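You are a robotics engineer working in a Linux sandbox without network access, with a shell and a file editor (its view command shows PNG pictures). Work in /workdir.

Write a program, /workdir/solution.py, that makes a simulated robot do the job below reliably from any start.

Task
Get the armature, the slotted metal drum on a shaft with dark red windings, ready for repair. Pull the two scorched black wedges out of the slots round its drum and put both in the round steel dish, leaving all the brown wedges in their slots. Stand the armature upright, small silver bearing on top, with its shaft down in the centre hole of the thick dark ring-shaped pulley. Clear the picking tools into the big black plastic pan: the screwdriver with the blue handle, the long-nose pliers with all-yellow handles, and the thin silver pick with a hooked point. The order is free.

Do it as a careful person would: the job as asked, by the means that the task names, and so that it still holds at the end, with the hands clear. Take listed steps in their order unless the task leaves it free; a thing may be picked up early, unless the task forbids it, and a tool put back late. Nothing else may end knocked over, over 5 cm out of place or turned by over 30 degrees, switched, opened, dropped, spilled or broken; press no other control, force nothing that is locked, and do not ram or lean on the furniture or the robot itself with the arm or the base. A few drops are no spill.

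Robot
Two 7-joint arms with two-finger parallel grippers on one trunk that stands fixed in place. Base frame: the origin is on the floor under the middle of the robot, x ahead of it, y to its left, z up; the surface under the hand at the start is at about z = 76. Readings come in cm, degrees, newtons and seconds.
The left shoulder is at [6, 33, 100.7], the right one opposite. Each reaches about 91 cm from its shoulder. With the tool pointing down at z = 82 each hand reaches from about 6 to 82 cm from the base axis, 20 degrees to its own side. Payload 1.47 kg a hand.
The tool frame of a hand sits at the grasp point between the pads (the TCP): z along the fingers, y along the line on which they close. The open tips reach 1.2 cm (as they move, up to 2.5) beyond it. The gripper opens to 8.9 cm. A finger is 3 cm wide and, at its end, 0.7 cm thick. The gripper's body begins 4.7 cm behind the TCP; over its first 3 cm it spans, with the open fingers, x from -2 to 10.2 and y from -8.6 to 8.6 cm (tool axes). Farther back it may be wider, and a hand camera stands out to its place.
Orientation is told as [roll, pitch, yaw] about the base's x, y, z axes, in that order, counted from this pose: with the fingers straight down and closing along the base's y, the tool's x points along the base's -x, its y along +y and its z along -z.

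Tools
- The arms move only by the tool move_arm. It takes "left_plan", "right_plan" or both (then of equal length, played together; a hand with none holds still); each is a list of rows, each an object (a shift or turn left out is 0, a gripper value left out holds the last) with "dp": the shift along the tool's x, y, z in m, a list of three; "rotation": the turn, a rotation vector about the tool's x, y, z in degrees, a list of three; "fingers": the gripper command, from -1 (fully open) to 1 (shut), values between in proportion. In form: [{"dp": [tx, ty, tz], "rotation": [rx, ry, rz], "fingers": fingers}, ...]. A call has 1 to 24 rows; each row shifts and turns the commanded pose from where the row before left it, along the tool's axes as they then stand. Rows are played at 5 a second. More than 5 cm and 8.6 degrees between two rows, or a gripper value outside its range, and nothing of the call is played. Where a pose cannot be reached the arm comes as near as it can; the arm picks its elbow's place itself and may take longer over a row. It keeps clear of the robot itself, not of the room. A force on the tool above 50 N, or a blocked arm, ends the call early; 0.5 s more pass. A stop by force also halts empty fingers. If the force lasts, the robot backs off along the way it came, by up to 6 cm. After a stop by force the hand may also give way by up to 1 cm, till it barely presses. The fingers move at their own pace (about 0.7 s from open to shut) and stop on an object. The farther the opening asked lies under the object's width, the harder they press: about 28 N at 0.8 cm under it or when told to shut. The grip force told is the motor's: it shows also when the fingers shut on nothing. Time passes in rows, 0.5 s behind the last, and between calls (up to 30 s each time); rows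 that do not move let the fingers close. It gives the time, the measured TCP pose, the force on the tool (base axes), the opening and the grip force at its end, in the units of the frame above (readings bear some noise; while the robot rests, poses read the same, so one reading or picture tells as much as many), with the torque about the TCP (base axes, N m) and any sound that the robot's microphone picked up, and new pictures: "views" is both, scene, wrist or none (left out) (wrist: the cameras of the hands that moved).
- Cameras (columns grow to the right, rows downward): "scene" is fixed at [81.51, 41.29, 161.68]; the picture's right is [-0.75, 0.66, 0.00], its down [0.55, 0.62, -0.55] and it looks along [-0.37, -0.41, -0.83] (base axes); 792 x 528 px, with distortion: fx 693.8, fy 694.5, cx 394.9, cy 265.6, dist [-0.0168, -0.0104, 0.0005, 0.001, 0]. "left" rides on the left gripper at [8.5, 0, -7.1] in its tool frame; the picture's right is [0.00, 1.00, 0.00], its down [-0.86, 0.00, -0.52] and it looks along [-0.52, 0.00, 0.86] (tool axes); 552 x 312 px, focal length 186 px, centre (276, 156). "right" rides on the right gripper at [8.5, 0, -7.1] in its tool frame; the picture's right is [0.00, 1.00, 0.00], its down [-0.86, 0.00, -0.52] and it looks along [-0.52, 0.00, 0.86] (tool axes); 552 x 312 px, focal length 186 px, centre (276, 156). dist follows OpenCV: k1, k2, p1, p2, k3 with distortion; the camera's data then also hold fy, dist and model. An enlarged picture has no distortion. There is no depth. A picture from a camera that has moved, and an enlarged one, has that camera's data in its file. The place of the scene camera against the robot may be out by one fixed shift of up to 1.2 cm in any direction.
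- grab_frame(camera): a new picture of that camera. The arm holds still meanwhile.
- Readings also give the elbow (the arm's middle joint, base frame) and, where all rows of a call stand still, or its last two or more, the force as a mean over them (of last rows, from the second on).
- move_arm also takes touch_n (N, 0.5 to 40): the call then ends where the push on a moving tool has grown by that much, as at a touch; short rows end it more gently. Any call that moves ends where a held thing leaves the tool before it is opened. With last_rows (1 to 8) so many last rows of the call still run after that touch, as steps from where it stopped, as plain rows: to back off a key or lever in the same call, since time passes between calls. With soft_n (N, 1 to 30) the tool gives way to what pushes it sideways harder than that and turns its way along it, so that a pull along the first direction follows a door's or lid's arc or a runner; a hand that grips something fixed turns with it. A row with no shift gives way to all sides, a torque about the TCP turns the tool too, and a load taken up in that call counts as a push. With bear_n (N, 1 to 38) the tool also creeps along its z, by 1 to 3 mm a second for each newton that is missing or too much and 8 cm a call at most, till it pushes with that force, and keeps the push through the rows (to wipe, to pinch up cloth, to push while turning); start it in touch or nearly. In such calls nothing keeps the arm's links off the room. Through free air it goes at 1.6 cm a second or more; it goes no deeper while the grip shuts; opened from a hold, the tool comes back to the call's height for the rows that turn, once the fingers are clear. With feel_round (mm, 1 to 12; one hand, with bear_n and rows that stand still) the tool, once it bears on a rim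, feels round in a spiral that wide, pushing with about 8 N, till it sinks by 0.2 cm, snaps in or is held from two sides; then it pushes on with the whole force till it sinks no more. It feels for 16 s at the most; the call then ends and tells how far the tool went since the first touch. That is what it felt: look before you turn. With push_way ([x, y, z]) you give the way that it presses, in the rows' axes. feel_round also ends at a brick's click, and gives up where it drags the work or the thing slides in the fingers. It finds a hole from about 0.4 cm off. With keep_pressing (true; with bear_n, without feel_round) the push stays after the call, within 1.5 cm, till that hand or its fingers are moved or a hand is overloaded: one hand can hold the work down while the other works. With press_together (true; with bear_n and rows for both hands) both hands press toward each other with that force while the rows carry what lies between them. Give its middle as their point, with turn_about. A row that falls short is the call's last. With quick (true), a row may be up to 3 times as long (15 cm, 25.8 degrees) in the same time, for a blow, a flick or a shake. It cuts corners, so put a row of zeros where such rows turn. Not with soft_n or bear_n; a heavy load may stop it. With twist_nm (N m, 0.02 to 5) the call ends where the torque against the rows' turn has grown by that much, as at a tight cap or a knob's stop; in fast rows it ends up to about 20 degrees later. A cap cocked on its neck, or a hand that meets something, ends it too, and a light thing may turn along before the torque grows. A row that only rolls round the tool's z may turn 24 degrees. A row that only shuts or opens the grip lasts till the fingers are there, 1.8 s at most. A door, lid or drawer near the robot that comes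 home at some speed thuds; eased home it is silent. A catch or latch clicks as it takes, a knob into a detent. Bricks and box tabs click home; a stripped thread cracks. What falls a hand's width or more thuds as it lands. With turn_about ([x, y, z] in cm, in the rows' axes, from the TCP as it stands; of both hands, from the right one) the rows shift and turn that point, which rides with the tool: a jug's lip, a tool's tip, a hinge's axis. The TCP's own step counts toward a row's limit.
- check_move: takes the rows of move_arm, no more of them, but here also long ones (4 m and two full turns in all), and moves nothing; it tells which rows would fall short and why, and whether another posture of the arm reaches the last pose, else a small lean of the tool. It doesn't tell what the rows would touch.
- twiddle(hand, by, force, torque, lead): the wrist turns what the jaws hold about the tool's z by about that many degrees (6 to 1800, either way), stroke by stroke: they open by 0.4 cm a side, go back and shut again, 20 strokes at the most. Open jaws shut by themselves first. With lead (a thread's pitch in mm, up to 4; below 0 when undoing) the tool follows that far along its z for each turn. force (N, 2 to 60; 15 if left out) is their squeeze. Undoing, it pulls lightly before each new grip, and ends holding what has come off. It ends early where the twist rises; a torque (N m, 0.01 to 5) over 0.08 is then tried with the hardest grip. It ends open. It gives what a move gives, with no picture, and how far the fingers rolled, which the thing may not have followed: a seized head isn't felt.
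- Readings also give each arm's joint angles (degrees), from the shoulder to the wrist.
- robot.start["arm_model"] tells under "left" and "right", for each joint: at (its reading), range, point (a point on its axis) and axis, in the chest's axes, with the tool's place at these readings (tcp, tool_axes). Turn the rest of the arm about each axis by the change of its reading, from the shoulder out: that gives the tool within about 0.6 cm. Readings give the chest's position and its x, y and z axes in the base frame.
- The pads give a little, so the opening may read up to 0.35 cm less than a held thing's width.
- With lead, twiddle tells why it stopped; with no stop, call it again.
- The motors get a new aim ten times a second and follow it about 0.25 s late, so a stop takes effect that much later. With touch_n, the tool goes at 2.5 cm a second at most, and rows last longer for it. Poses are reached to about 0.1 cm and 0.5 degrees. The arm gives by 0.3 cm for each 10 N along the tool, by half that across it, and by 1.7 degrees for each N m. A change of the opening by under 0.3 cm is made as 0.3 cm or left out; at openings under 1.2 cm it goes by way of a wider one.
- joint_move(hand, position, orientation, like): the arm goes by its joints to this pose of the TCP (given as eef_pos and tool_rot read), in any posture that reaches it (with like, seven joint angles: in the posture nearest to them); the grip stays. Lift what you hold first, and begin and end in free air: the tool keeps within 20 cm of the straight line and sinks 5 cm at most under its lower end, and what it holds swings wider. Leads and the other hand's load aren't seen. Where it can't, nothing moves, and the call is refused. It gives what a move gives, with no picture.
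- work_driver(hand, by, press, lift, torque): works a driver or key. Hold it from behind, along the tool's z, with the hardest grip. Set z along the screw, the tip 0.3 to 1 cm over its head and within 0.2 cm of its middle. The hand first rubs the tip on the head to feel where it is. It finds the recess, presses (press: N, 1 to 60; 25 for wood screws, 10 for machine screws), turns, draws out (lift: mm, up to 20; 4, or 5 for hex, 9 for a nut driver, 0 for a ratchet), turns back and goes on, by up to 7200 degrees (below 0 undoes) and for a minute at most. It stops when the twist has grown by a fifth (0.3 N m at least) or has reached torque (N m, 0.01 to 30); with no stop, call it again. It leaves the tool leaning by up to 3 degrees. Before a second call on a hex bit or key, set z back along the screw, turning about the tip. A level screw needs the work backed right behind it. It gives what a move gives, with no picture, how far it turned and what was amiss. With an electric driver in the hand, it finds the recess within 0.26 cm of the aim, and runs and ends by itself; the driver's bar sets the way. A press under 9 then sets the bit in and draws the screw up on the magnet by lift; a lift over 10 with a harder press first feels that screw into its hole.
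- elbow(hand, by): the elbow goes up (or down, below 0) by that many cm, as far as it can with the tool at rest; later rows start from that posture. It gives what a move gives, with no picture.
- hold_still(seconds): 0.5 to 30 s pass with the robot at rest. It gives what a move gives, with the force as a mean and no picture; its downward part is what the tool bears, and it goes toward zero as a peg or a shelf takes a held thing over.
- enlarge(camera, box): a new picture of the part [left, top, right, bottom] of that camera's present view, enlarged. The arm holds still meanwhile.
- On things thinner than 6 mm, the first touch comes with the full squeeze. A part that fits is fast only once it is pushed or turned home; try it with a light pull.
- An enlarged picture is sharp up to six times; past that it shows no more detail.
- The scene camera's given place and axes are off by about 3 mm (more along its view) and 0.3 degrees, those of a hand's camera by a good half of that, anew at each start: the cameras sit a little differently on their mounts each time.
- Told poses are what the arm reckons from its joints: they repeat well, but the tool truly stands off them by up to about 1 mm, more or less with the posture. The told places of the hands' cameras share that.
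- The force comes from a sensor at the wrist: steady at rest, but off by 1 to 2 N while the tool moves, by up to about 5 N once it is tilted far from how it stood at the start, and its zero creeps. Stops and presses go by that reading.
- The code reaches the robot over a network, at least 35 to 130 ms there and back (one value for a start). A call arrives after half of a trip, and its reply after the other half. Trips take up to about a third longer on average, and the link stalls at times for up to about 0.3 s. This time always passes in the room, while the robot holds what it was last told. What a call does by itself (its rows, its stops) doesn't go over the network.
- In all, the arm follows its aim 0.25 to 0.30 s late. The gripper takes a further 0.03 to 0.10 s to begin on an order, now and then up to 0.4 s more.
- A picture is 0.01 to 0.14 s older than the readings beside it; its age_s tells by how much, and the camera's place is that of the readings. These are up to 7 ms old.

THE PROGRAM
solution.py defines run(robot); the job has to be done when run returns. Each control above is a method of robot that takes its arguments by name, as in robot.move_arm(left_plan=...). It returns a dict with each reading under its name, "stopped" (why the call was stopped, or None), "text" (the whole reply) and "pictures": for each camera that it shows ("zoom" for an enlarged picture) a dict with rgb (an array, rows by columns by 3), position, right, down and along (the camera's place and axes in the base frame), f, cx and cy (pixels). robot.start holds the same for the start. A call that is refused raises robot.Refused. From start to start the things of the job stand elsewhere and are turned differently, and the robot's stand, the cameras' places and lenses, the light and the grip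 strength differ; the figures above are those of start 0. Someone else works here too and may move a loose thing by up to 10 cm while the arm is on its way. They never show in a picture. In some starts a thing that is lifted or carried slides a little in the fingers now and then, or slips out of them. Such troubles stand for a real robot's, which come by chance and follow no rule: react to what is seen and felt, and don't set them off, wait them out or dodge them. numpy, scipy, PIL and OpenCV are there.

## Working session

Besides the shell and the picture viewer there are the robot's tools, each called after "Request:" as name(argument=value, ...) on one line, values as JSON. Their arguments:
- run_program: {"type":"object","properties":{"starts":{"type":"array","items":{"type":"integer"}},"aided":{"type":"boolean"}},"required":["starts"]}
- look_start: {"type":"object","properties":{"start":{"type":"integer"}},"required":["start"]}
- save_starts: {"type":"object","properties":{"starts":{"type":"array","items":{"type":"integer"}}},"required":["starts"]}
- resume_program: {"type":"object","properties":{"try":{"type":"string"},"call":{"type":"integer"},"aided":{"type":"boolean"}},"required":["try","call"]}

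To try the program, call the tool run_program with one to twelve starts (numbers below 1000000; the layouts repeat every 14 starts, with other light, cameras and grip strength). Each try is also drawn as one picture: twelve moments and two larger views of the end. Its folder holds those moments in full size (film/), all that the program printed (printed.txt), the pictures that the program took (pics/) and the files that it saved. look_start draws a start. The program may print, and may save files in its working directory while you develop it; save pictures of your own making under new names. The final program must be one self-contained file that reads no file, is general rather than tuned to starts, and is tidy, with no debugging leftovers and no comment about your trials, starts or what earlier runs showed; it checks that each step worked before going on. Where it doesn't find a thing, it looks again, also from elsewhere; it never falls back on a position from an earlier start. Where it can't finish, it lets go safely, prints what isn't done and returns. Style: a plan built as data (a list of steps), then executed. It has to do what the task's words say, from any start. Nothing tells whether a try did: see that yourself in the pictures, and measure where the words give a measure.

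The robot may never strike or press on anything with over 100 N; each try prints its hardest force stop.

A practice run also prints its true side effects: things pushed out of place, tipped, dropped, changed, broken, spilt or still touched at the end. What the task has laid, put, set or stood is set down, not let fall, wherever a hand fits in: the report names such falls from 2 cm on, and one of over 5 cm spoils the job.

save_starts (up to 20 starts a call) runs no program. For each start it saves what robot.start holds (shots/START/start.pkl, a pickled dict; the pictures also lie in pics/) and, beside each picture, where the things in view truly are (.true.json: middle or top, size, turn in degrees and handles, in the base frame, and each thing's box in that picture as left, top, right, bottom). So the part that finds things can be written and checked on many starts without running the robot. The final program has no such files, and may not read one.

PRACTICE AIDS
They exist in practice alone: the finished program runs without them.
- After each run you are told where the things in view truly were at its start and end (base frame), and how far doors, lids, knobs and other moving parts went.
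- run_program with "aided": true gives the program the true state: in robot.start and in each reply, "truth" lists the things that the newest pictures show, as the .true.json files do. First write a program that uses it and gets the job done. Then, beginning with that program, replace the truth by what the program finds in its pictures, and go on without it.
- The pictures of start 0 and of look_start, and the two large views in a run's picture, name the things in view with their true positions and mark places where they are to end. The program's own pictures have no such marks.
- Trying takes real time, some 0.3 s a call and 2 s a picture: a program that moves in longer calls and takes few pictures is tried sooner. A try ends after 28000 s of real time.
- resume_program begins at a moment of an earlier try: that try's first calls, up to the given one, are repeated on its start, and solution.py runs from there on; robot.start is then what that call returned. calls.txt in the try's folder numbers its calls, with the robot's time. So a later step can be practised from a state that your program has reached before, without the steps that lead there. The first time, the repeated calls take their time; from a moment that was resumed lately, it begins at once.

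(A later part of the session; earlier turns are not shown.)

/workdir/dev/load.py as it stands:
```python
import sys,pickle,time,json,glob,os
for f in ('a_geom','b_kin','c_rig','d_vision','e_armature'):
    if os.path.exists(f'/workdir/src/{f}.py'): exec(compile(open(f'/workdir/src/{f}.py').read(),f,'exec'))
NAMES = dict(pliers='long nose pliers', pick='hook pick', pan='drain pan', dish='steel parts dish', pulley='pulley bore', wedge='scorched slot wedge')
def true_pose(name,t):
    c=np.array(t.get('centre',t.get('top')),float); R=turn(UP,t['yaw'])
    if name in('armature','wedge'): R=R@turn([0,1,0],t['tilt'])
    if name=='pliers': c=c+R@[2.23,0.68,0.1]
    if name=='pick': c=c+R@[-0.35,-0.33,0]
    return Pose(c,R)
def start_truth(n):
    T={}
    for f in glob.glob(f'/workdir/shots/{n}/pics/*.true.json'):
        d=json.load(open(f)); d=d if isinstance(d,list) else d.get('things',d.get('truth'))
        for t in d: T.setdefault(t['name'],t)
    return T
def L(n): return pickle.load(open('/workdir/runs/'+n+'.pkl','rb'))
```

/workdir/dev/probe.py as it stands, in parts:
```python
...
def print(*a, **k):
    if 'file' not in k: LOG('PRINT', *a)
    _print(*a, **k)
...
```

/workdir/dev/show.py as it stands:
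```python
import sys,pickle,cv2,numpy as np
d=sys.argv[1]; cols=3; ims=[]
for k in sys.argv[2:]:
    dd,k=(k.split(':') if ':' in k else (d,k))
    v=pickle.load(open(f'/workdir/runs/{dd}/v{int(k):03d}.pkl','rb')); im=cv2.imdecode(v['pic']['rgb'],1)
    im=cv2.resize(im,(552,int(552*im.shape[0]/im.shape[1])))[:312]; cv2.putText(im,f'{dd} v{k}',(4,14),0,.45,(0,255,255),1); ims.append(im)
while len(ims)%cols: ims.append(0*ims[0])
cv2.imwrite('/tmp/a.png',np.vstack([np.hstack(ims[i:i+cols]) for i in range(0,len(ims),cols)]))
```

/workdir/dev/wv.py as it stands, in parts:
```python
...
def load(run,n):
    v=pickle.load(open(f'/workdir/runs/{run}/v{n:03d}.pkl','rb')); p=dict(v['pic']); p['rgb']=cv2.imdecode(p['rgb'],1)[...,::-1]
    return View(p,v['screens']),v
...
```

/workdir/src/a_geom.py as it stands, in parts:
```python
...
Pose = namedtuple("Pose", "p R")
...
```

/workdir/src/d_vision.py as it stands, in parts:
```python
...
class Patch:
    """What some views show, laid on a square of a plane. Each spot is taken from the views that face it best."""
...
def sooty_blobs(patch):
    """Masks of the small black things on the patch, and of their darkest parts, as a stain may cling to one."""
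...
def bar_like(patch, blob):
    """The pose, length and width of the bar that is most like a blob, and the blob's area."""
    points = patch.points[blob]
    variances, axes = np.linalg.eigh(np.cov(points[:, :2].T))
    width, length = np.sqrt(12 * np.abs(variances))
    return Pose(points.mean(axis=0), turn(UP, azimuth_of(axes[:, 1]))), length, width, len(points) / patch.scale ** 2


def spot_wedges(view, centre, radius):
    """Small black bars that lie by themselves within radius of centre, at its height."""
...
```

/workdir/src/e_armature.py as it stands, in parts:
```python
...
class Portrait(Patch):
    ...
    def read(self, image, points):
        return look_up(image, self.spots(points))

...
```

```bash
cd /workdir; for f in $(grep -l "slipped out" runs/02[4-7]*/log.txt); do echo == $f; grep -B4 -A4 "slipped out" $f | grep -E "STOP|clasp|count|~|lower|PRINT" | cut -c1-140; done; python3 dev/show.py 036_start128 64 65 66
```

```text
== runs/026_start111/log.txt
  clasp right 3.99 N 27.5
  STOP stopped in row 22 (right hand): the held thing left the tool; the commanded pose is now th
PRINT Setback on the way to 'the pliers lie in the pan': the pliers slipped out of the fingers.
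   ~ long nose pliers [69.5, -19.1, 77.0] 14.0 -> [43.0, -1.4, 76.5] 52.0 0
== runs/027_start112/log.txt
  clasp right 0.16 N 23.7
PRINT Setback on the way to 'one scorched wedge lies in the dish': the wedge slipped out of the fingers.
  STOP stopped in row 1 (right hand): the held thing left the tool; the commanded pose is now the
  v32 wedges count 1 true [[72.1, 7.8, 83.7], [33.1, -13.0, 77.6]]
== runs/027_start114/log.txt
  clasp right 0.17 N 23.0
  STOP stopped in row 18 (right hand): the held thing left the tool; the commanded pose is now th
PRINT Setback on the way to 'one scorched wedge lies in the dish': the wedge slipped out of the fingers.
  v35 wedges count 1 true [[71.5, 7.1, 83.7], [36.4, -15.8, 77.6]]
```

View /tmp/a.png

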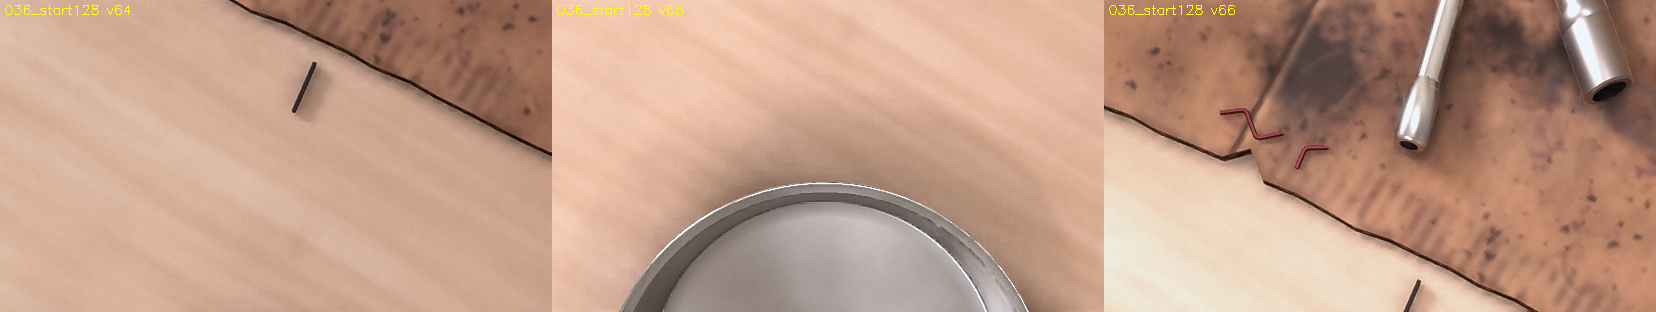

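```bash
cd /workdir; ls; wc -l src/*.py; cat build.sh; cat dev/wv.py; cat /tmp/ev.py
```

```text
build.sh
dev
pics
runs
shots
solution.py
src
start0
  133 src/a_geom.py
  121 src/b_kin.py
  168 src/c_rig.py
  352 src/d_vision.py
  178 src/e_armature.py
  247 src/f_routes.py
  293 src/g_eyes.py
  334 src/h_job.py
   47 src/i_plan.py
 1873 total
#!/bin/sh
# ./build.sh        -> final program;  ./build.sh dev [extra.py] -> with the probe
cd /workdir; cat src/[a-z]_*.py > solution.py
[ "$1" = dev ] && cat dev/probe.py $2 >> solution.py
python3 -c "import ast;ast.parse(open('solution.py').read())" && wc -l solution.py
exec(open('/workdir/dev/load.py').read())
def load(run,n):
    v=pickle.load(open(f'/workdir/runs/{run}/v{n:03d}.pkl','rb')); p=dict(v['pic']); p['rgb']=cv2.imdecode(p['rgb'],1)[...,::-1]
    return View(p,v['screens']),v
def true_arm(v):
    t=v['truth']['armature']; c=np.array(t['centre'],float)
    b=v['truth'].get('armature bearing')
    ax=unit(np.array(b['centre'])-c) if b and abs(np.linalg.norm(np.array(b['centre'])-c)-4.35)<0.4 else true_pose('armature',t).R[:,2]
    return Pose(c,frame(ax,[1,0.1,0]))
exec(open('/workdir/dev/wv.py').read())
pos=neg=tot=0
rows=sum([pickle.load(open('/tmp/barsb%d.pkl'%k,'rb')) for k in (0,1)],[]); vis={r['f']:r['vis'] for r in rows}
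for f,c,loose,foc in pickle.load(open('/workdir/runs/looseset.pkl','rb'))[int(sys.argv[1])::2]:
    view,v=load(f.split('/')[-2],int(f[-7:-4]))
    found=[s for s in spot_wedges(view,c,8) if s.score>=.55]
    expect=lambda w: view.eye+(np.array(w)-view.eye)*(76.5-view.eye[2])/(w[2]-view.eye[2])
    for w in vis[f]:
        if w[2]<77 and foc>400: tot+=1; pos+=any(flat_distance(expect(w),s.pose.p)<1 for s in found)
    for s in found:
        if all(flat_distance(expect(w),s.pose.p)>1 for w in loose): neg+=1; print('neg',f,s.score,s.pose.p.round(1),int(foc))
print(pos,tot,neg)
```

```bash
cd /workdir; cat src/d_vision.py
```

```text
# --------------------------------------------------------------------------- pictures

BENCH = (20.0, 95.0, 60.0)      # the part of it that the arms can work on: nearest x, farthest x, half width
FEATURES = ("edges", "light", "red", "blue", "yellow", "wine", "slender", "sooty", "grey", "black")


def ramp(value, zero, one):
    return np.clip((value - zero) / (one - zero), 0.0, 1.0)


def blurred(image, sigma):
    return cv2.GaussianBlur(image, (0, 0), sigma) if sigma > 0.25 else image


def look_up(image, spots):
    """The values of an image at spots given as column + 1j * row."""
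    columns, rows = spots.real.astype(np.float32), spots.imag.astype(np.float32)
    return cv2.remap(np.ascontiguousarray(image, np.float32), columns, rows, cv2.INTER_LINEAR)


class View:
    """A picture with its camera. Screens are convex clouds of points that hide the scene behind them."""

    def __init__(self, picture, screens=()):
        self.rgb = picture["rgb"].astype(np.float32)
        self.eye = np.array(picture["position"], float)
        self.axes = np.array([picture["right"], picture["down"], picture["along"]], float)
        self.focal = np.array([picture["f"], picture.get("fy", picture["f"])])
        self.centre = np.array([picture["cx"], picture["cy"]])
        self.distortion = picture.get("dist", (0.0,) * 5)
        self.clear = np.ones(self.rgb.shape[:2], np.float32)
        for cloud in screens:
            if self.depth(cloud).min() > 1:
                corners = np.clip(self.project(cloud), -2e4, 2e4).astype(np.int32)
                cv2.fillConvexPoly(self.clear, cv2.convexHull(corners), 0.0)

    def depth(self, points):
        return (points - self.eye) @ self.axes[2]

    def project(self, points):
        local = (points - self.eye) @ self.axes.T
        x, y = np.moveaxis(local[..., :2] / np.maximum(local[..., 2:], 1e-3), -1, 0)
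        k1, k2, p1, p2, k3 = self.distortion
        r2 = np.minimum(x * x + y * y, 1.0)
        gain = 1 + r2 * (k1 + r2 * (k2 + r2 * k3))
        bent = [x * gain + 2 * p1 * x * y + p2 * (r2 + 2 * x * x), y * gain + p1 * (r2 + 2 * y * y) + 2 * p2 * x * y]
        return np.stack(bent, axis=-1) * self.focal + self.centre

    def features(self, points, scale):
        """Edges and colours on a grid of points that has `scale` points to the cm, and where they are in sight."""
        pixels = np.clip(self.project(points) - 0.5, -9, 9999).astype(np.float32)
        clear = cv2.remap(self.clear, pixels, None, cv2.INTER_NEAREST)
        clear = cv2.erode(clear, np.ones((5, 5), np.uint8))
        if not clear.any():
            return {name: 0 * clear for name in FEATURES}, clear
        fineness = self.focal[0] / np.median(self.depth(points[clear > 0])) / scale
        smooth = blurred(self.rgb, 0.4 * fineness)
        rgb = cv2.remap(smooth, pixels, None, cv2.INTER_LINEAR, borderMode=cv2.BORDER_REPLICATE)
        r, g, b = np.moveaxis(np.log(blurred(rgb, 0.6) + 8), -1, 0)
        light, warm, sallow = (r + g + b) / 3, r - g, g - b
        width = np.hypot(1.0, 0.8 / fineness)
        steps = [(cv2.Sobel(c, -1, 1, 0) + 1j * cv2.Sobel(c, -1, 0, 1)) * width / 3 for c in (light, warm, sallow)]
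        edges = sum(s * s for s in steps) / (sum(np.abs(s) ** 2 for s in steps) + 0.13 ** 2)
        bright = np.percentile(light[clear > 0], 75)
        colour = np.dstack([light - 2, 2 * warm + 2, 2 * sallow + 2])
        usual = cv2.medianBlur(np.clip(colour * 60, 0, 255).astype(np.uint8), 2 * int(1.6 * scale) + 1)
        odd = colour - usual / np.float32(60)
        oddness = np.linalg.norm(odd, axis=2)
        yellow = ramp(sallow - warm, 0.0, 0.2) * ramp(sallow, 0.2, 0.35) * ramp(warm, -0.15, 0.0)
        glaring_yellow = ramp(rgb[..., :2].min(axis=2), 230, 245) * ramp(sallow - warm, 0.02, 0.08)
        return {
            "edges": edges,
            "light": light,
            "red": warm - sallow,
            "blue": ramp(warm, -0.1, -0.45) * ramp(sallow, -0.05, -0.25),
            "yellow": np.maximum(yellow, glaring_yellow),
            "wine": ramp(warm - sallow, 0.27, 0.5) * ramp(warm, 0.25, 0.45) * ramp(light - bright, -0.1, -0.4),
            "slender": ramp(oddness, 0.12, 0.36),
            "sooty": ramp(oddness, 0.2, 0.6) * ramp(odd[..., 0], -0.1, -0.35) * ramp(warm, 0.5, 0.35),
            "grey": ramp(warm + sallow, 0.42, 0.28),
            "black": ramp(light - bright, -0.25, -0.7) * ramp(np.abs(warm - 0.1), 0.45, 0.25),
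        }, clear


class Patch:
    """What some views show, laid on a square of a plane. Each spot is taken from the views that face it best."""

    def __init__(self, views, plane, half, scale):
        self.plane, self.scale, self.middle = plane, scale, int(half * scale)
        ticks = np.arange(-self.middle, self.middle + 1) / scale
        points = plane.p + ticks[None, :, None] * plane.R[:, 0] + ticks[:, None, None] * plane.R[:, 1]
        sums, total = dict.fromkeys(FEATURES, 0.0), 0.0
        for view in views:
            features, clear = view.features(points, scale)
            weight = clear * (0.1 + np.abs(unit(view.eye - points) @ plane.R[:, 2])).astype(np.float32) ** 10
            total = total + weight
            sums = {name: sums[name] + weight * features[name] for name in FEATURES}
        self.points, self.clear = points, (total > 0).astype(np.float32)
        self.maps = {name: sums[name] / np.where(total > 0, total, 1) for name in FEATURES}

    def within(self, score, radius):
        """The smoothed map of scores, struck out beyond radius from the middle and off the bench."""
        x, y, _ = np.moveaxis(self.points, -1, 0)
        near = np.linalg.norm(self.points - self.plane.p, axis=-1) <= radius
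        return np.where(near & (x > BENCH[0]) & (x < BENCH[1]) & (np.abs(y) < BENCH[2]), blurred(score, 0.7), -1.0)


# --------------------------------------------------------------------------- flat things

def arc(radius, start=0, end=180, centre=(0, 0)):
    angles = np.radians(np.linspace(start, end, 2 + int(abs(end - start) / 6)))
    return list(centre + radius * np.column_stack([np.cos(angles), np.sin(angles)]))


# Outlines from above, one half of each, with x along the thing. The body has the colour; lines are further edges.
# The height is that of the outline; a thing looks the same again after period; detail is how finely it is drawn.
# A tell is two boxes (x, x, y, y), by how much more the colour must cover the first, as drawn or mirrored,
# and what failing that takes off the score. Gapes are the angles to which a thing with a pivot may stand open.
Shape = namedtuple("Shape", "height period detail colour body lines tells gapes", defaults=([], [], (0,)))
SHAPES = {
    "screwdriver": Shape(
        TABLE + 1.7, 360, 1.0, "blue",
        body=[(0, 0), (0, 0.7), (-0.7, 1), (-1.6, 0.87), (-3.2, 1.1), (-5.5, 1.3), (-7, 1.15), (-7.85, 0.6),
              (-7.85, 0)],
        lines=[[(0.2, 0.25), (7, 0.25)]]),
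    "pliers": Shape(
        TABLE + 1.1, 360, 1.0, "yellow",
        body=[(-2, 0.55), (-1.65, 1.5), (-2.7, 1.8), (-4.5, 2), (-6.2, 2.1), (-8.3, 1.75), (-8.3, 0.78), (-6.2, 1.1),
              (-2.7, 0.77), (-2, 0.55)],
        lines=[[(3.8, 0.15), (0.8, 0.75), (0, 0.92), (-0.7, 0.8), (-1.65, 1.35)]],
        gapes=(0, 11, 22, 32)),
    "pick": Shape(
        TABLE + 0.9, 360, 1.3, "slender",
        body=[(-3.2, 0), (-3.2, 0.16), (0, 0.16), (0, 0.43), (4.9, 0.43), (4.9, 0)],
        lines=[[(-0.1, 0.16), (-2.8, 0.16)]],
        tells=[((0.6, 4.3, -1, 1), (-2.6, -0.6, -1, 1), 0.12, 0.3),              # the handle is thicker than the stem,
               ((0.6, 4.3, -0.3, 0.3), (5.6, 6.6, -0.3, 0.3), 0.4, 0.3),         # it ends here
               ((0.6, 4.3, -0.3, 0.3), (0.6, 4.3, 0.75, 1.2), 0.5, 0.3),         # and is no thicker;
               ((-2.6, -0.6, -0.12, 0.12), (-5, -4.2, -0.2, 0.2), 0.25, 0.3),    # the stem ends there,
               ((-4, -2.9, 0.45, 0.95), (-4, -2.9, -0.95, -0.45), 0.09, 0.1)]),  # in a hook to one side
    "wedge": Shape(TABLE + 0.5, 180, 1.0, "sooty", body=[(1, 0), (1, 0.2), (-1, 0.2), (-1, 0)]),
    "pulley": Shape(TABLE + 4.1, 0, 1.3, None, body=arc(5.2), lines=[arc(r) for r in (1.75, 2.3, 2.95, 3.25, 4.0)]),
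    "pulley's rim": Shape(TABLE + 4.1, 0, 1.3, None, body=arc(5.2)),
    "dish": Shape(TABLE + 4.2, 0, 0.7, "grey", body=arc(7.4)),
    "pan": Shape(
        TABLE + 5.8, 180, 0.5, "black",
        body=[(11, 0)] + arc(2.6, 0, 90, (8.4, 5.4)) + arc(2.6, 90, 180, (-8.4, 5.4)) + [(-11, 0)]),
}
FAIR_FIT, CLEAR_FIT = 0.55, 0.7

Sighting = namedtuple("Sighting", "score pose gape", defaults=(0,))


def opened(shape, gape):
    """The shape with its two halves spread by this angle about the pivot."""
    def spread(line):
        points = np.array(line, float) @ [1, 1j]
        points *= np.exp(0.5j * np.radians(gape) * np.sign(points.real))
        return np.column_stack([points.real, points.imag])

    return shape._replace(body=spread(shape.body), lines=[spread(line) for line in shape.lines])


def traced(lines, scale):
    """Points, as complex numbers, every half grid step along the lines and their mirror images, and their ways."""
    points, ways = [], []
    for line in lines:
        corners = np.array(line, float) @ [1, 1j]
        for a, b in zip(corners, corners[1:]):
            n = int(np.ceil(abs(b - a) * 2 * scale))
            if n:
                points.append(a + (b - a) * (np.arange(n) + 0.5) / n)
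                ways.append(np.full(n, (b - a) / abs(b - a) * np.sqrt(abs(b - a) / n)))
    points, ways = np.concatenate(points), np.concatenate(ways)
    return np.concatenate([points, points.conj()]), np.concatenate([ways, ways.conj()])


def extent(name):
    return float(np.abs(traced([SHAPES[name].body] + SHAPES[name].lines, 1)[0]).max())


def stencils(shape, yaw, scale):
    """Correlation kernels of a shape: edge ways, edge weights, and body against its surroundings."""
    spin = np.exp(1j * np.radians(yaw))
    points, ways = traced([shape.body] + shape.lines, scale)
    length = np.sum(np.abs(ways) ** 2)
    spots = points * spin * scale
    rim = max(2, int(round(0.09 * np.abs(points).max() * scale)))
    half = int(np.abs(spots).max()) + 2 * rim + 2
    cells = np.round(spots.imag).astype(int) + half, np.round(spots.real).astype(int) + half
    across, weights = np.zeros((2 * half + 1,) * 2, np.complex64), np.zeros((2 * half + 1,) * 2, np.float32)
    np.add.at(across, cells, -(ways * spin) ** 2 / length)
    np.add.at(weights, cells, np.abs(ways) ** 2 / length)
    body, corners = np.zeros(weights.shape, np.uint8), np.array(shape.body, float) @ [1, 1j]
    for outline in (corners, corners.conj()):
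        outline = outline * spin * scale + half * (1 + 1j)
        cv2.fillPoly(body, [np.round(16 * np.column_stack([outline.real, outline.imag])).astype(np.int32)], 1, shift=4)
    grown = [cv2.dilate(body, cv2.getStructuringElement(cv2.MORPH_ELLIPSE, (2 * k + 1,) * 2)) for k in (1, 1 + rim)]
    inside, around = cv2.erode(body, np.ones((2, 2), np.uint8)), grown[1] - grown[0]
    return across, weights, *((part / max(1, part.sum())).astype(np.float32) for part in (inside, around))


def correlate(image, kernel):
    image, kernel = np.ascontiguousarray(image, np.float32), np.ascontiguousarray(kernel)
    return cv2.filter2D(image, -1, kernel, borderType=cv2.BORDER_CONSTANT)


def match(shape, patch, yaws):
    """For each spot of the patch, how well the shape fits there at best, and at which yaw and gape."""
    best, best_form = np.full(patch.clear.shape, -1.0), np.zeros(patch.clear.shape + (2,))
    edges = patch.maps["edges"]
    for yaw, gape in itertools.product(yaws, shape.gapes):
        across, weights, inside, around = stencils(opened(shape, gape), yaw, patch.scale)
        score = correlate(edges.real, across.real) + correlate(edges.imag, across.imag)
        score /= np.maximum(correlate(patch.clear, weights), 0.7)
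        if shape.colour:
            share = [correlate(patch.maps[shape.colour], part) / np.maximum(correlate(patch.clear, part), 0.6)
                     for part in (inside, around)]
            score = (score + share[0] - share[1]) / 2
        best_form[score > best] = yaw, gape
        best = np.maximum(best, score)
    return best, best_form


def peaks(score, apart, count):
    """(row, column) of the highest peaks of a map, highest first."""
    score, found = score.copy(), []
    for _ in range(count):
        peak = cv2.minMaxLoc(score)[3]
        cv2.circle(score, peak, int(apart), -1.0, -1)
        found.append(peak[::-1])
    return found


def best_fits(shape, patch, yaws, radius, apart, count):
    """Where the shape fits best within radius of the middle of the patch."""
    scores, forms = match(shape, patch, yaws)
    return [Sighting(scores[cell], Pose(patch.points[cell], turn(UP, forms[cell][0])), forms[cell][1])
            for cell in peaks(patch.within(scores, radius), apart * patch.scale, count)]


def level(point, z):
    return Pose(at_height(point, z), np.eye(3))


def spot_flat(name, views, centre, radius, count):
    """The likeliest places of a flat thing within about radius of centre."""
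    shape, size = SHAPES[name], extent(name)
    patch = Patch(views, level(centre, shape.height), radius + size, 4.5 * shape.detail)
    yaws = np.arange(0, shape.period or 1, min(15.0, 45 / size / shape.detail))
    return best_fits(shape._replace(gapes=shape.gapes[::2]), patch, yaws, radius, max(1.2, 0.6 * size), count)


def tell_margins(shape, views, pose):
    """By how much a thing that lies at the pose passes each tell of the shape."""
    patch = Patch(views, pose, max(np.abs(tell[:2]).max() for tell in shape.tells) + 1, 24)

    def cover(x0, x1, y0, y1, mirror):
        box = np.linspace(x0, x1, 24) + 1j * mirror * np.linspace(y0, y1, 24)[:, None]
        spots = box * patch.scale + patch.middle * (1 + 1j)
        return look_up(patch.maps[shape.colour], spots).mean() if look_up(patch.clear, spots).mean() > 0.7 else np.nan

    return [np.nan_to_num([cover(*more, mirror) - cover(*less, mirror) for mirror in (1, -1)]).max() - least
            for more, less, least, _ in shape.tells]


def measure_flat(name, views, guess):
    """The pose of a flat thing that lies about at guess."""
    shape, size = SHAPES[name], extent(name)
    patch = Patch(views, level(guess.p, shape.height), 1.3 * size + 2, 9 * shape.detail)
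    steps = np.arange(-5, 6) * 12 / size / shape.detail if shape.period else np.zeros(1)
    fit = best_fits(shape, patch, azimuth_of(guess.R[:, 0]) + steps, 0.4 + 0.1 * size, 0, 1)[0]
    if not shape.tells:
        return fit
    failings = ramp(np.array(tell_margins(shape, views, fit.pose)), 0, -0.1)
    return fit._replace(score=fit.score - failings @ [tell[-1] for tell in shape.tells])


def end_for_end(name, pose):
    """The pose in which a thing covers the same ground the other way round."""
    along = np.array(SHAPES[name].body)[:, 0]
    return Pose(pose.p + (along.min() + along.max()) * pose.R[:, 0], rolled(pose.R))


def best_flat(name, view, centre, radius):
    """The best fit of a flat thing within about radius of centre, whichever way round it lies."""
    pose = spot_flat(name, [view], centre, radius, 1)[0].pose
    poses = [pose, end_for_end(name, pose)] if SHAPES[name].period == 360 else [pose]
    return best_first(measure_flat(name, [view], pose) for pose in poses)[0]


def blobs(patch, mask):
    """A mask for each part of a mask that hangs together and is more than a speck."""
    _, labels, stats, _ = cv2.connectedComponentsWithStats(mask.astype(np.uint8))
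    return [labels == k for k in np.flatnonzero(stats[1:, cv2.CC_STAT_AREA] > 0.15 * patch.scale ** 2) + 1]


def sooty_blobs(patch):
    """Masks of the small black things on the patch, and of their darkest parts, as a stain may cling to one."""
    light = patch.maps["light"]
    for blob in blobs(patch, patch.maps["sooty"] > 0.5):
        if blob.sum() < 2 * patch.scale ** 2:
            yield blob
            for depth in (0.4, 0.28):
                yield from blobs(patch, blob & (light < np.percentile(light[blob], 10) + depth))


def bar_like(patch, blob):
    """The pose, length and width of the bar that is most like a blob, and the blob's area."""
    points = patch.points[blob]
    variances, axes = np.linalg.eigh(np.cov(points[:, :2].T))
    width, length = np.sqrt(12 * np.abs(variances))
    return Pose(points.mean(axis=0), turn(UP, azimuth_of(axes[:, 1]))), length, width, len(points) / patch.scale ** 2


def spot_wedges(view, centre, radius):
    """Small black bars that lie by themselves within radius of centre, at its height."""
    patch, found = Patch([view], Pose(centre, np.eye(3)), radius + 2, 24), []
    light = patch.maps["light"]
    for blob in sooty_blobs(patch):
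        pose, length, width, area = bar_like(patch, blob)
        is_bar = 1.7 < length < 2.3 and width < 0.6 and area > max(0.2, 0.85 * length * width)
        is_new = all(flat_distance(pose.p, other.pose.p) > 1 for other in found)
        if is_bar and is_new and flat_distance(pose.p, centre) < radius:
            gap = cv2.distanceTransform((~blob).astype(np.uint8), cv2.DIST_L2, 3) / patch.scale
            around = (gap > 0.2) & (gap < 0.7)
            clutter = patch.maps["slender"][around].mean()
            is_gap_in_metal = patch.maps["grey"][around].mean() > 0.6 and clutter > 0.1
            stands_out = np.percentile(light[around], 30) > np.median(light[blob]) + 0.4
            if patch.clear[around].all() and stands_out and not is_gap_in_metal:
                found.append(Sighting(1 - clutter - abs(length - 2) / 2, pose))
    return best_first(found)


def count_wedges(view, centre, radius):
    """How many wedges lie on a bright floor within radius of centre. Two may touch; their shadows are left out."""
    patch, count = Patch([view], Pose(centre, np.eye(3)), radius + 2, 24), 0
    light = patch.maps["light"]
    floor = np.median(light[np.linalg.norm(patch.points - centre, axis=-1) < radius])
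    for blob in blobs(patch, patch.maps["sooty"] > 0.5):
        darkest = np.percentile(light[blob], 15)
        if darkest < floor - 0.5:
            pose, length, width, area = bar_like(patch, blob & (light < (darkest + floor) / 2))
            if flat_distance(pose.p, centre) < radius and 1.5 < length < 4.4 and area < 1.9:
                count += 2 if area > 0.4 and (length > 2.4 or width > 0.65) else 1
    return count


def best_first(sightings):
    return sorted(sightings, key=lambda sighting: -sighting.score)
```

```bash
cd /workdir; cat > /tmp/m.py <<'EOF'
exec(open('/workdir/dev/wv.py').read())
view,v=load('036_start128',64)
centre=np.array([50,-5,76.5]); radius=8
patch=Patch([view], Pose(centre, np.eye(3)), radius + 2, 24)
light=patch.maps['light']
print(v.keys(), view.focal, view.eye)
for blob in sooty_blobs(patch):
    pose,length,width,area=bar_like(patch,blob)
    gap = cv2.distanceTransform((~blob).astype(np.uint8), cv2.DIST_L2, 3) / patch.scale
    around = (gap > 0.2) & (gap < 0.7)
    print(pose.p.round(1), round(length,2), round(width,2), round(area,2), patch.maps['slender'][around].mean().round(2), patch.maps['grey'][around].mean().round(2), (np.percentile(light[around],30)-np.median(light[blob])).round(2), patch.clear[around].all())
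print(spot_wedges(view,centre,radius))
im=np.hstack([np.clip((light-2)*70,0,255),patch.maps['sooty']*255,patch.clear*255]).astype(np.uint8)
cv2.imwrite('/tmp/a.png',im)
EOF
python3 /tmp/m.py; cat src/g_eyes.py
```

```text
dict_keys(['pic', 'screens', 'truth', 'seen', 'wedges', 'ctx', 'poses', 'open']) [910.4 910.4] [ 46.06  -7.46 110.02]
[54.2 -8.2 76.5] 4.42 0.1 0.21 0.07 0.29 0.7 True
[53.7 -3.6 76.5] 5.24 0.2 0.53 0.09 0.35 0.51 False
[52.  -4.9 76.5] 1.83 0.27 0.48 0.11 0.64 0.82 True
[52.  -4.8 76.5] 1.93 0.13 0.26 0.14 0.63 1.06 True
[52.  -4.8 76.5] 1.93 0.12 0.22 0.15 0.63 1.08 True
[]


# --------------------------------------------------------------------------- looking

BALL = unit([np.roll((0, a, b), k) for a in (-1, 1) for b in (-1.62, 1.62) for k in range(3)])
MIDDLE_OF_BENCH = np.array([52.0, 0.0, TABLE])
SURVEYS = [[(34, 26), (64, 20)], [(44, 38), (58, 6), (30, 8)]]     # places to look down from, on each hand's side
ASIDES = np.array([(0, 0, 0), (-8, 0, 0), (0, -9, 0), (0, 9, 0)])   # a new search looks from elsewhere, for glare
SURE_OF_ARMATURE, SURE_OF_WEDGE = 0.37, 0.5
NOTHING = Sighting(0.0, None)

Slot = namedtuple("Slot", "score way")


def finger_screens(pose, opening):
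    inner, tip = opening / 2 - 0.1, tip_reach(opening) + 0.1
    outline = [(0, tip), (1, tip), (0, tip - 4), (3.6, tip - 4), (4.2, -4.7), (0, -4.7)]
    clouds = [[(x, s * (inner + y), z) for x in (-1.7, 1.7) for y, z in outline] for s in (-1, 1)]
    clouds.append([(x, y, -4.7) for x in (-2, 2.4) for y in (-9, 9)])
    return [pose.p + np.array(cloud) @ pose.R.T for cloud in clouds]


def looking_down(eye, azimuth, tilt=0.0):
    """The pose of a hand whose camera is at eye and looks down, tipped by tilt toward azimuth."""
    R = leaning(azimuth, CAMERA_LEAN + tilt)
    return Pose(eye - R @ CAMERA_IN_TOOL, R)


def has_moved(before, after):
    return flat_distance(before.p, after.p) > 2.0


class Eyes:
    """Finds things with the cameras and remembers where each was seen last."""

    def __init__(self, rig):
        self.rig, self.known, self.gapes, self.overview = rig, {}, {}, []
        self.vain_searches = Counter()
        self.first = dict(rig.robot.start["pictures"])
        self.first_poses = {hand: rig.pose(hand) for hand in SIDE}

    # ----- pictures

    def screens(self, camera, subject=None):
        """What hides the scene from a camera: the fingers, the arms, and a load unless the picture is of that."""
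        clouds = []
        for hand, arm in self.rig.arms.items():
            pose, opening = self.rig.pose(hand), self.rig.opening(hand)
            clouds += finger_screens(pose, opening)
            if self.rig.is_gripping(hand) and (subject is None or np.linalg.norm(subject - pose.p) > 6):
                clouds.append(pose.p + 0.7 * opening * BALL)
            if hand != camera:
                centres, radii = arm.balls(self.rig.posture(hand))
                clouds += [centre + 0.85 * radius * BALL for centre, radius in zip(centres[0, :-1], radii)]
        return clouds

    def frame(self, camera, subject=None):
        return View(self.rig.call("grab_frame", camera=camera)["pictures"][camera], self.screens(camera, subject))

    def zoom(self, camera, centre, radius):
        """A picture enlarged so far that it just holds a ball of this radius."""
        lens, size = View(self.first[camera]), np.array(self.first[camera]["rgb"].shape[1::-1])
        point = centre
        if camera in SIDE:      # the lens stands where the hand stood in its first picture
            point = carried(Pose(centre, np.eye(3)), self.rig.pose(camera), self.first_poses[camera]).p
        corners = np.clip(lens.project(point + radius * 1.15 * BALL), 0, size)
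        part = np.clip(np.max(np.ptp(corners, axis=0) / size), 1 / 6, 1)
        if part > 0.9:
            return self.frame(camera, centre)
        corner = np.clip((corners.min(axis=0) + corners.max(axis=0) - part * size) / 2, 0, size - part * size)
        box = np.concatenate([corner, corner + part * size]).round(1).tolist()
        reply = self.rig.call("enlarge", camera=camera, box=box)
        return View(reply["pictures"]["zoom"], self.screens(camera, centre))

    def bring_camera(self, routes):
        """Begin the best of the routes, with the other hand out of the way; gives the hand."""
        route = self.rig.begin(routes, self.rig.make_room)
        self.rig.set_opening(route.hand, FULL_OPENING)
        return route.hand

    def look_down_on(self, point):
        routes = []
        for hand, aside, short in itertools.product(SIDE, (0, -25, 25, -60, 60), (4, 10, 18, -6)):
            azimuth = azimuth_of(point - self.rig.arms[hand].shoulder) + aside
            eye = at_height(point, CRUISE + 11) - short * heading(azimuth)
            pose = looking_down(eye, azimuth, short - 4)
            if short <= 4 and self.rig.is_at(hand, pose, within=5, turned=12):
                return hand
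            crossing = max(0.0, -SIDE[hand] * point[1] - 5) / 3
            way = flat_distance(self.rig.pose(hand).p, point) / 15
            routes.append(Route(hand, [pose], abs(short - 4) + abs(aside) / 8 + crossing + way))
        return self.bring_camera(routes)

    def survey(self, round_):
        """Picture the whole bench from above; the second round does it from other places and with the scene camera."""
        self.overview = []
        for hand in SIDE:
            self.rig.park(hand)
        if round_:
            self.overview.append(self.frame("scene"))
        for hand, side in SIDE.items():
            for x, y in SURVEYS[round_]:
                poses = [looking_down(np.array([x, side * y, CRUISE + 13]), side * aside) for aside in (0, -25, 25)]
                self.bring_camera([Route(hand, [pose], 2 * k) for k, pose in enumerate(poses)])
                self.overview.append(self.frame(hand))

    # ----- things

    @staticmethod
    def candidates(name, views, centre, radius, count):
        if name == "armature":
            return [s.pose for s in spot_windings(views, centre, radius, count) if s.score > 0.08]
        if name == "wedge":
            return [s.pose for view in views for s in spot_wedges(view, at_height(centre, MAT), radius)][:count]
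        spares = 9 * count if SHAPES[name].tells else 0
        sightings = [s for s in spot_flat(name, views, centre, radius, count + spares) if s.score > 0.2]
        if SHAPES[name].tells:
            sightings = best_first(measure_flat(name, views, s.pose) for s in sightings)
        return [s.pose for s in sightings[:count]]

    def examine(self, name, camera, guess):
        """Take a close look at a place; gives what fits the thing best there."""
        if name == "armature":
            view = self.zoom(camera, guess.p, 8.0)
            fit = pose_armature(view, spot_windings([view], guess.p, 5, 1)[0].pose.p)
            return fit._replace(score=fit.score * FAIR_FIT / SURE_OF_ARMATURE)
        centre = at_height(guess.p, SHAPES[name].height)
        view = self.zoom(camera, centre, extent(name) + 2)
        if name == "wedge":
            return (spot_wedges(view, centre, 2) + [NOTHING])[0]
        return best_flat(name, view, centre, 3)

    def watch(self, name, camera, guess):
        """Look for a thing at and round a place without moving; gives what fits it best."""
        best = self.examine(name, camera, guess)
        if best.score < CLEAR_FIT or has_moved(guess, best.pose):
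            for other in self.candidates(name, [self.frame(camera)], guess.p, 22, 3):
                best = best_first([best, self.examine(name, camera, other)])[0]
                if best.score >= CLEAR_FIT:
                    break
        return best

    def triangulate(self, name, guess, above):
        """Look at a place from two sides. A look-alike of another height seems to shift, and counts for nothing."""
        one, other = (self.examine(name, self.look_down_on(above + 10 * heading(by)), guess) for by in (90, -90))
        if flat_distance(one.pose.p, other.pose.p) > 0.7:
            return NOTHING
        return Sighting((one.score + other.score) / 2, Pose((one.pose.p + other.pose.p) / 2, one.pose.R))

    def visit(self, name, guess, aside):
        """Bring a camera over a place, or so far aside of it; gives what fits the thing best there."""
        try:
            if name == "pulley":
                return self.triangulate(name, guess, guess.p + aside)
            return self.watch(name, self.look_down_on(guess.p + aside), guess)
        except OutOfReach:
            return NOTHING

    def accept(self, name, sighting):
        """Remember a sighting if it is good enough; gives whether it is."""
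        if sighting.score >= FAIR_FIT:
            self.known[name], self.gapes[name] = sighting.pose, sighting.gape
        return sighting.score >= FAIR_FIT

    def searches(self, name):
        """Lists of places to look for a thing: where it was seen last, then the likeliest in ever fresher surveys."""
        if name in self.known:
            yield [self.known[name]]
            del self.known[name]
        for round_ in ([None] if self.overview else []) + [0, 1]:
            if round_ is not None:
                self.survey(round_)
            yield self.candidates(name, self.overview, MIDDLE_OF_BENCH, 56, 3)

    def find(self, name):
        """The pose of a thing, from a fresh look at it from above. A fit that is only fair has to beat its rivals."""
        for guesses, aside in zip(self.searches(name), ASIDES) if self.vain_searches[name] < 2 else ():
            best = NOTHING
            for guess in guesses:
                if best.score < CLEAR_FIT:
                    best = best_first([best, self.visit(name, guess, aside)])[0]
            if self.accept(name, best):
                return best.pose
        self.vain_searches[name] += 1
        raise Lost(f"the {name} is nowhere to be seen")

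    def recall(self, name):
        return self.known[name] if name in self.known else self.find(name)

    def confirm(self, name, hand):
        """The pose of a thing that the hand has come near."""
        if not any(self.accept(name, self.watch(name, camera, self.known[name])) for camera in (hand, "scene")):
            raise Setback(f"the {name} is no longer where it was")
        return self.known[name]

    def follow(self, name, hand):
        """The pose of the thing that a load is about to be put in: the known one, unless it is clearly elsewhere."""
        for camera in (hand, "scene"):
            known = self.known[name]
            score, pose, _ = best_flat(name, self.frame(camera), known.p, 12)
            if has_moved(known, pose) and score >= CLEAR_FIT:
                self.known[name] = pose
            if not has_moved(self.known[name], pose) and score >= 0.75 * FAIR_FIT:
                break
        return self.known[name]

    def is_in_pulley(self, armature):
        """Whether the armature stands at the height of its seat, in the middle of the pulley."""
        if not is_at_seat_height(armature):
            return False
        rim = best_flat("pulley's rim", self.zoom(self.look_down_on(armature.p), armature.p, 8), armature.p, 1.3)
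        if rim.score >= 0.85 * FAIR_FIT:
            self.known["pulley"] = rim.pose
        return "pulley" in self.known and not has_moved(self.known["pulley"], armature)

    def armature_at(self, camera, guess, give):
        """The pose of the armature if it is about at guess."""
        sighting = measure_armature(self.zoom(camera, guess.p + guess.R[:, 2], 6.5), guess, give)
        if sighting.score < 0.85 * SURE_OF_ARMATURE:
            raise Setback("the armature is not where it should be")
        return sighting.pose

    def slots_from(self, hand, within):
        """The slots within an angle of a hand's camera: how clearly a wedge sticks out of each, and its direction."""
        known = self.known["armature"]
        guess, give = (level(known.p, SEATED), 0.12) if is_at_seat_height(known) else (known, 0.3)
        armature = self.known["armature"] = self.armature_at(hand, guess, give)
        eye = self.rig.pose(hand).p + self.rig.pose(hand).R @ CAMERA_IN_TOOL
        R = frame(armature.R[:, 2], eye - armature.p)
        directions, signs = wedge_signs(self.zoom(hand, armature.p + R @ [3.2, 0, 0.7], 2.6), armature)
        in_front = directions @ R[:, 0] > np.cos(np.radians(within))
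        return best_first(map(Slot, signs[in_front], directions[in_front]))

    def look_across(self, armature, side):
        """Bring a camera to where it sees a side of the armature well, at a slant to its axis."""
        routes = []
        for hand, aside, slant in itertools.product(SIDE, (0, -15, 15), (50, 62, 42)):
            back = frame(armature.R[:, 2], side) @ turn(UP, aside) @ turn([0, 1, 0], slant)[:, 2]
            eye = armature.p + back * (CRUISE + 9 - armature.p[2]) / max(back[2], 0.55)
            tilt = np.degrees(np.arccos(back[2]))
            azimuth = azimuth_of(-back if tilt > 20 else eye - self.rig.arms[hand].shoulder)
            pose = looking_down(at_height(eye, CRUISE + 11), azimuth, max(0.0, tilt - 25))
            routes.append(Route(hand, [pose], abs(aside) / 5 + abs(slant - 50) / 5))
        return self.bring_camera(routes)

    def wedges(self, wanted, empty=()):
        """Directions to the scorched wedges that stick out of the armature; looks round it till enough are seen.

        Slots at which the fingers have closed on nothing count for less."""
        armature, found = self.known["armature"], []
        sides = [heading(WEDGES_FACE + by) for by in (24, -24, 70, -70, -115)] if stands(armature) else [UP]
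        for side in sides:
            if len(found) >= wanted:
                break
            try:
                slots = self.slots_from(self.look_across(armature, side), 32 if stands(armature) else 42)
            except Setback:
                continue
            for score, way in slots:
                doubt = 0.2 * sum(way @ other > 0.985 for other in empty)
                if score - doubt >= SURE_OF_WEDGE and all(way @ other < 0.93 for other in found):
                    found.append(way)
        return found[:wanted]

    def wedges_in_dish(self):
        floor = at_height(self.find("dish").p, DISH_FLOOR)
        return count_wedges(self.zoom(self.look_down_on(floor), floor, 7), floor, 5.4)

    def loose_wedge(self, near):
        """Whether a wedge lies loose about there, outside the dish."""
        dish, hand = self.recall("dish"), self.look_down_on(near)
        ahead = heading(azimuth_of(self.rig.pose(hand).R[:, 0]))
        for along, across in ((0, 0), (-8, 0), (8, 0), (0, -14), (0, 14)):
            tile = at_height(near, MAT) + along * ahead + across * np.cross(UP, ahead)
            for guess in self.candidates("wedge", [self.zoom(hand, tile, 5)], tile, 9, 3):
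                score, pose, _ = self.examine("wedge", hand, guess)
                if score >= FAIR_FIT and flat_distance(pose.p, dish.p) > extent("dish"):
                    self.known["wedge"] = pose
                    return True
        return False

    def bare_spot(self):
        """A wide empty place on the bench that both hands reach."""
        between = np.array([40.0, 0.0, TABLE])
        patch = Patch([self.frame(self.look_down_on(between))], level(between, TABLE), 32, 2)
        light = patch.maps["light"]
        bare = (patch.clear == 0) | (np.abs(light - np.percentile(light[patch.clear > 0], 70)) < 0.3)
        room = cv2.distanceTransform(bare.astype(np.uint8), cv2.DIST_L2, 5) / patch.scale
        for name in ("dish", "pan"):
            middle = at_height(self.recall(name).p, TABLE)
            room = np.minimum(room, np.linalg.norm(patch.points - middle, axis=-1) - extent(name))
        worth = np.minimum(room, 12) - 0.1 * np.linalg.norm(patch.points - between, axis=-1)
        return patch.points[peaks(patch.within(worth.astype(np.float32), 16), 1, 1)[0]]
```

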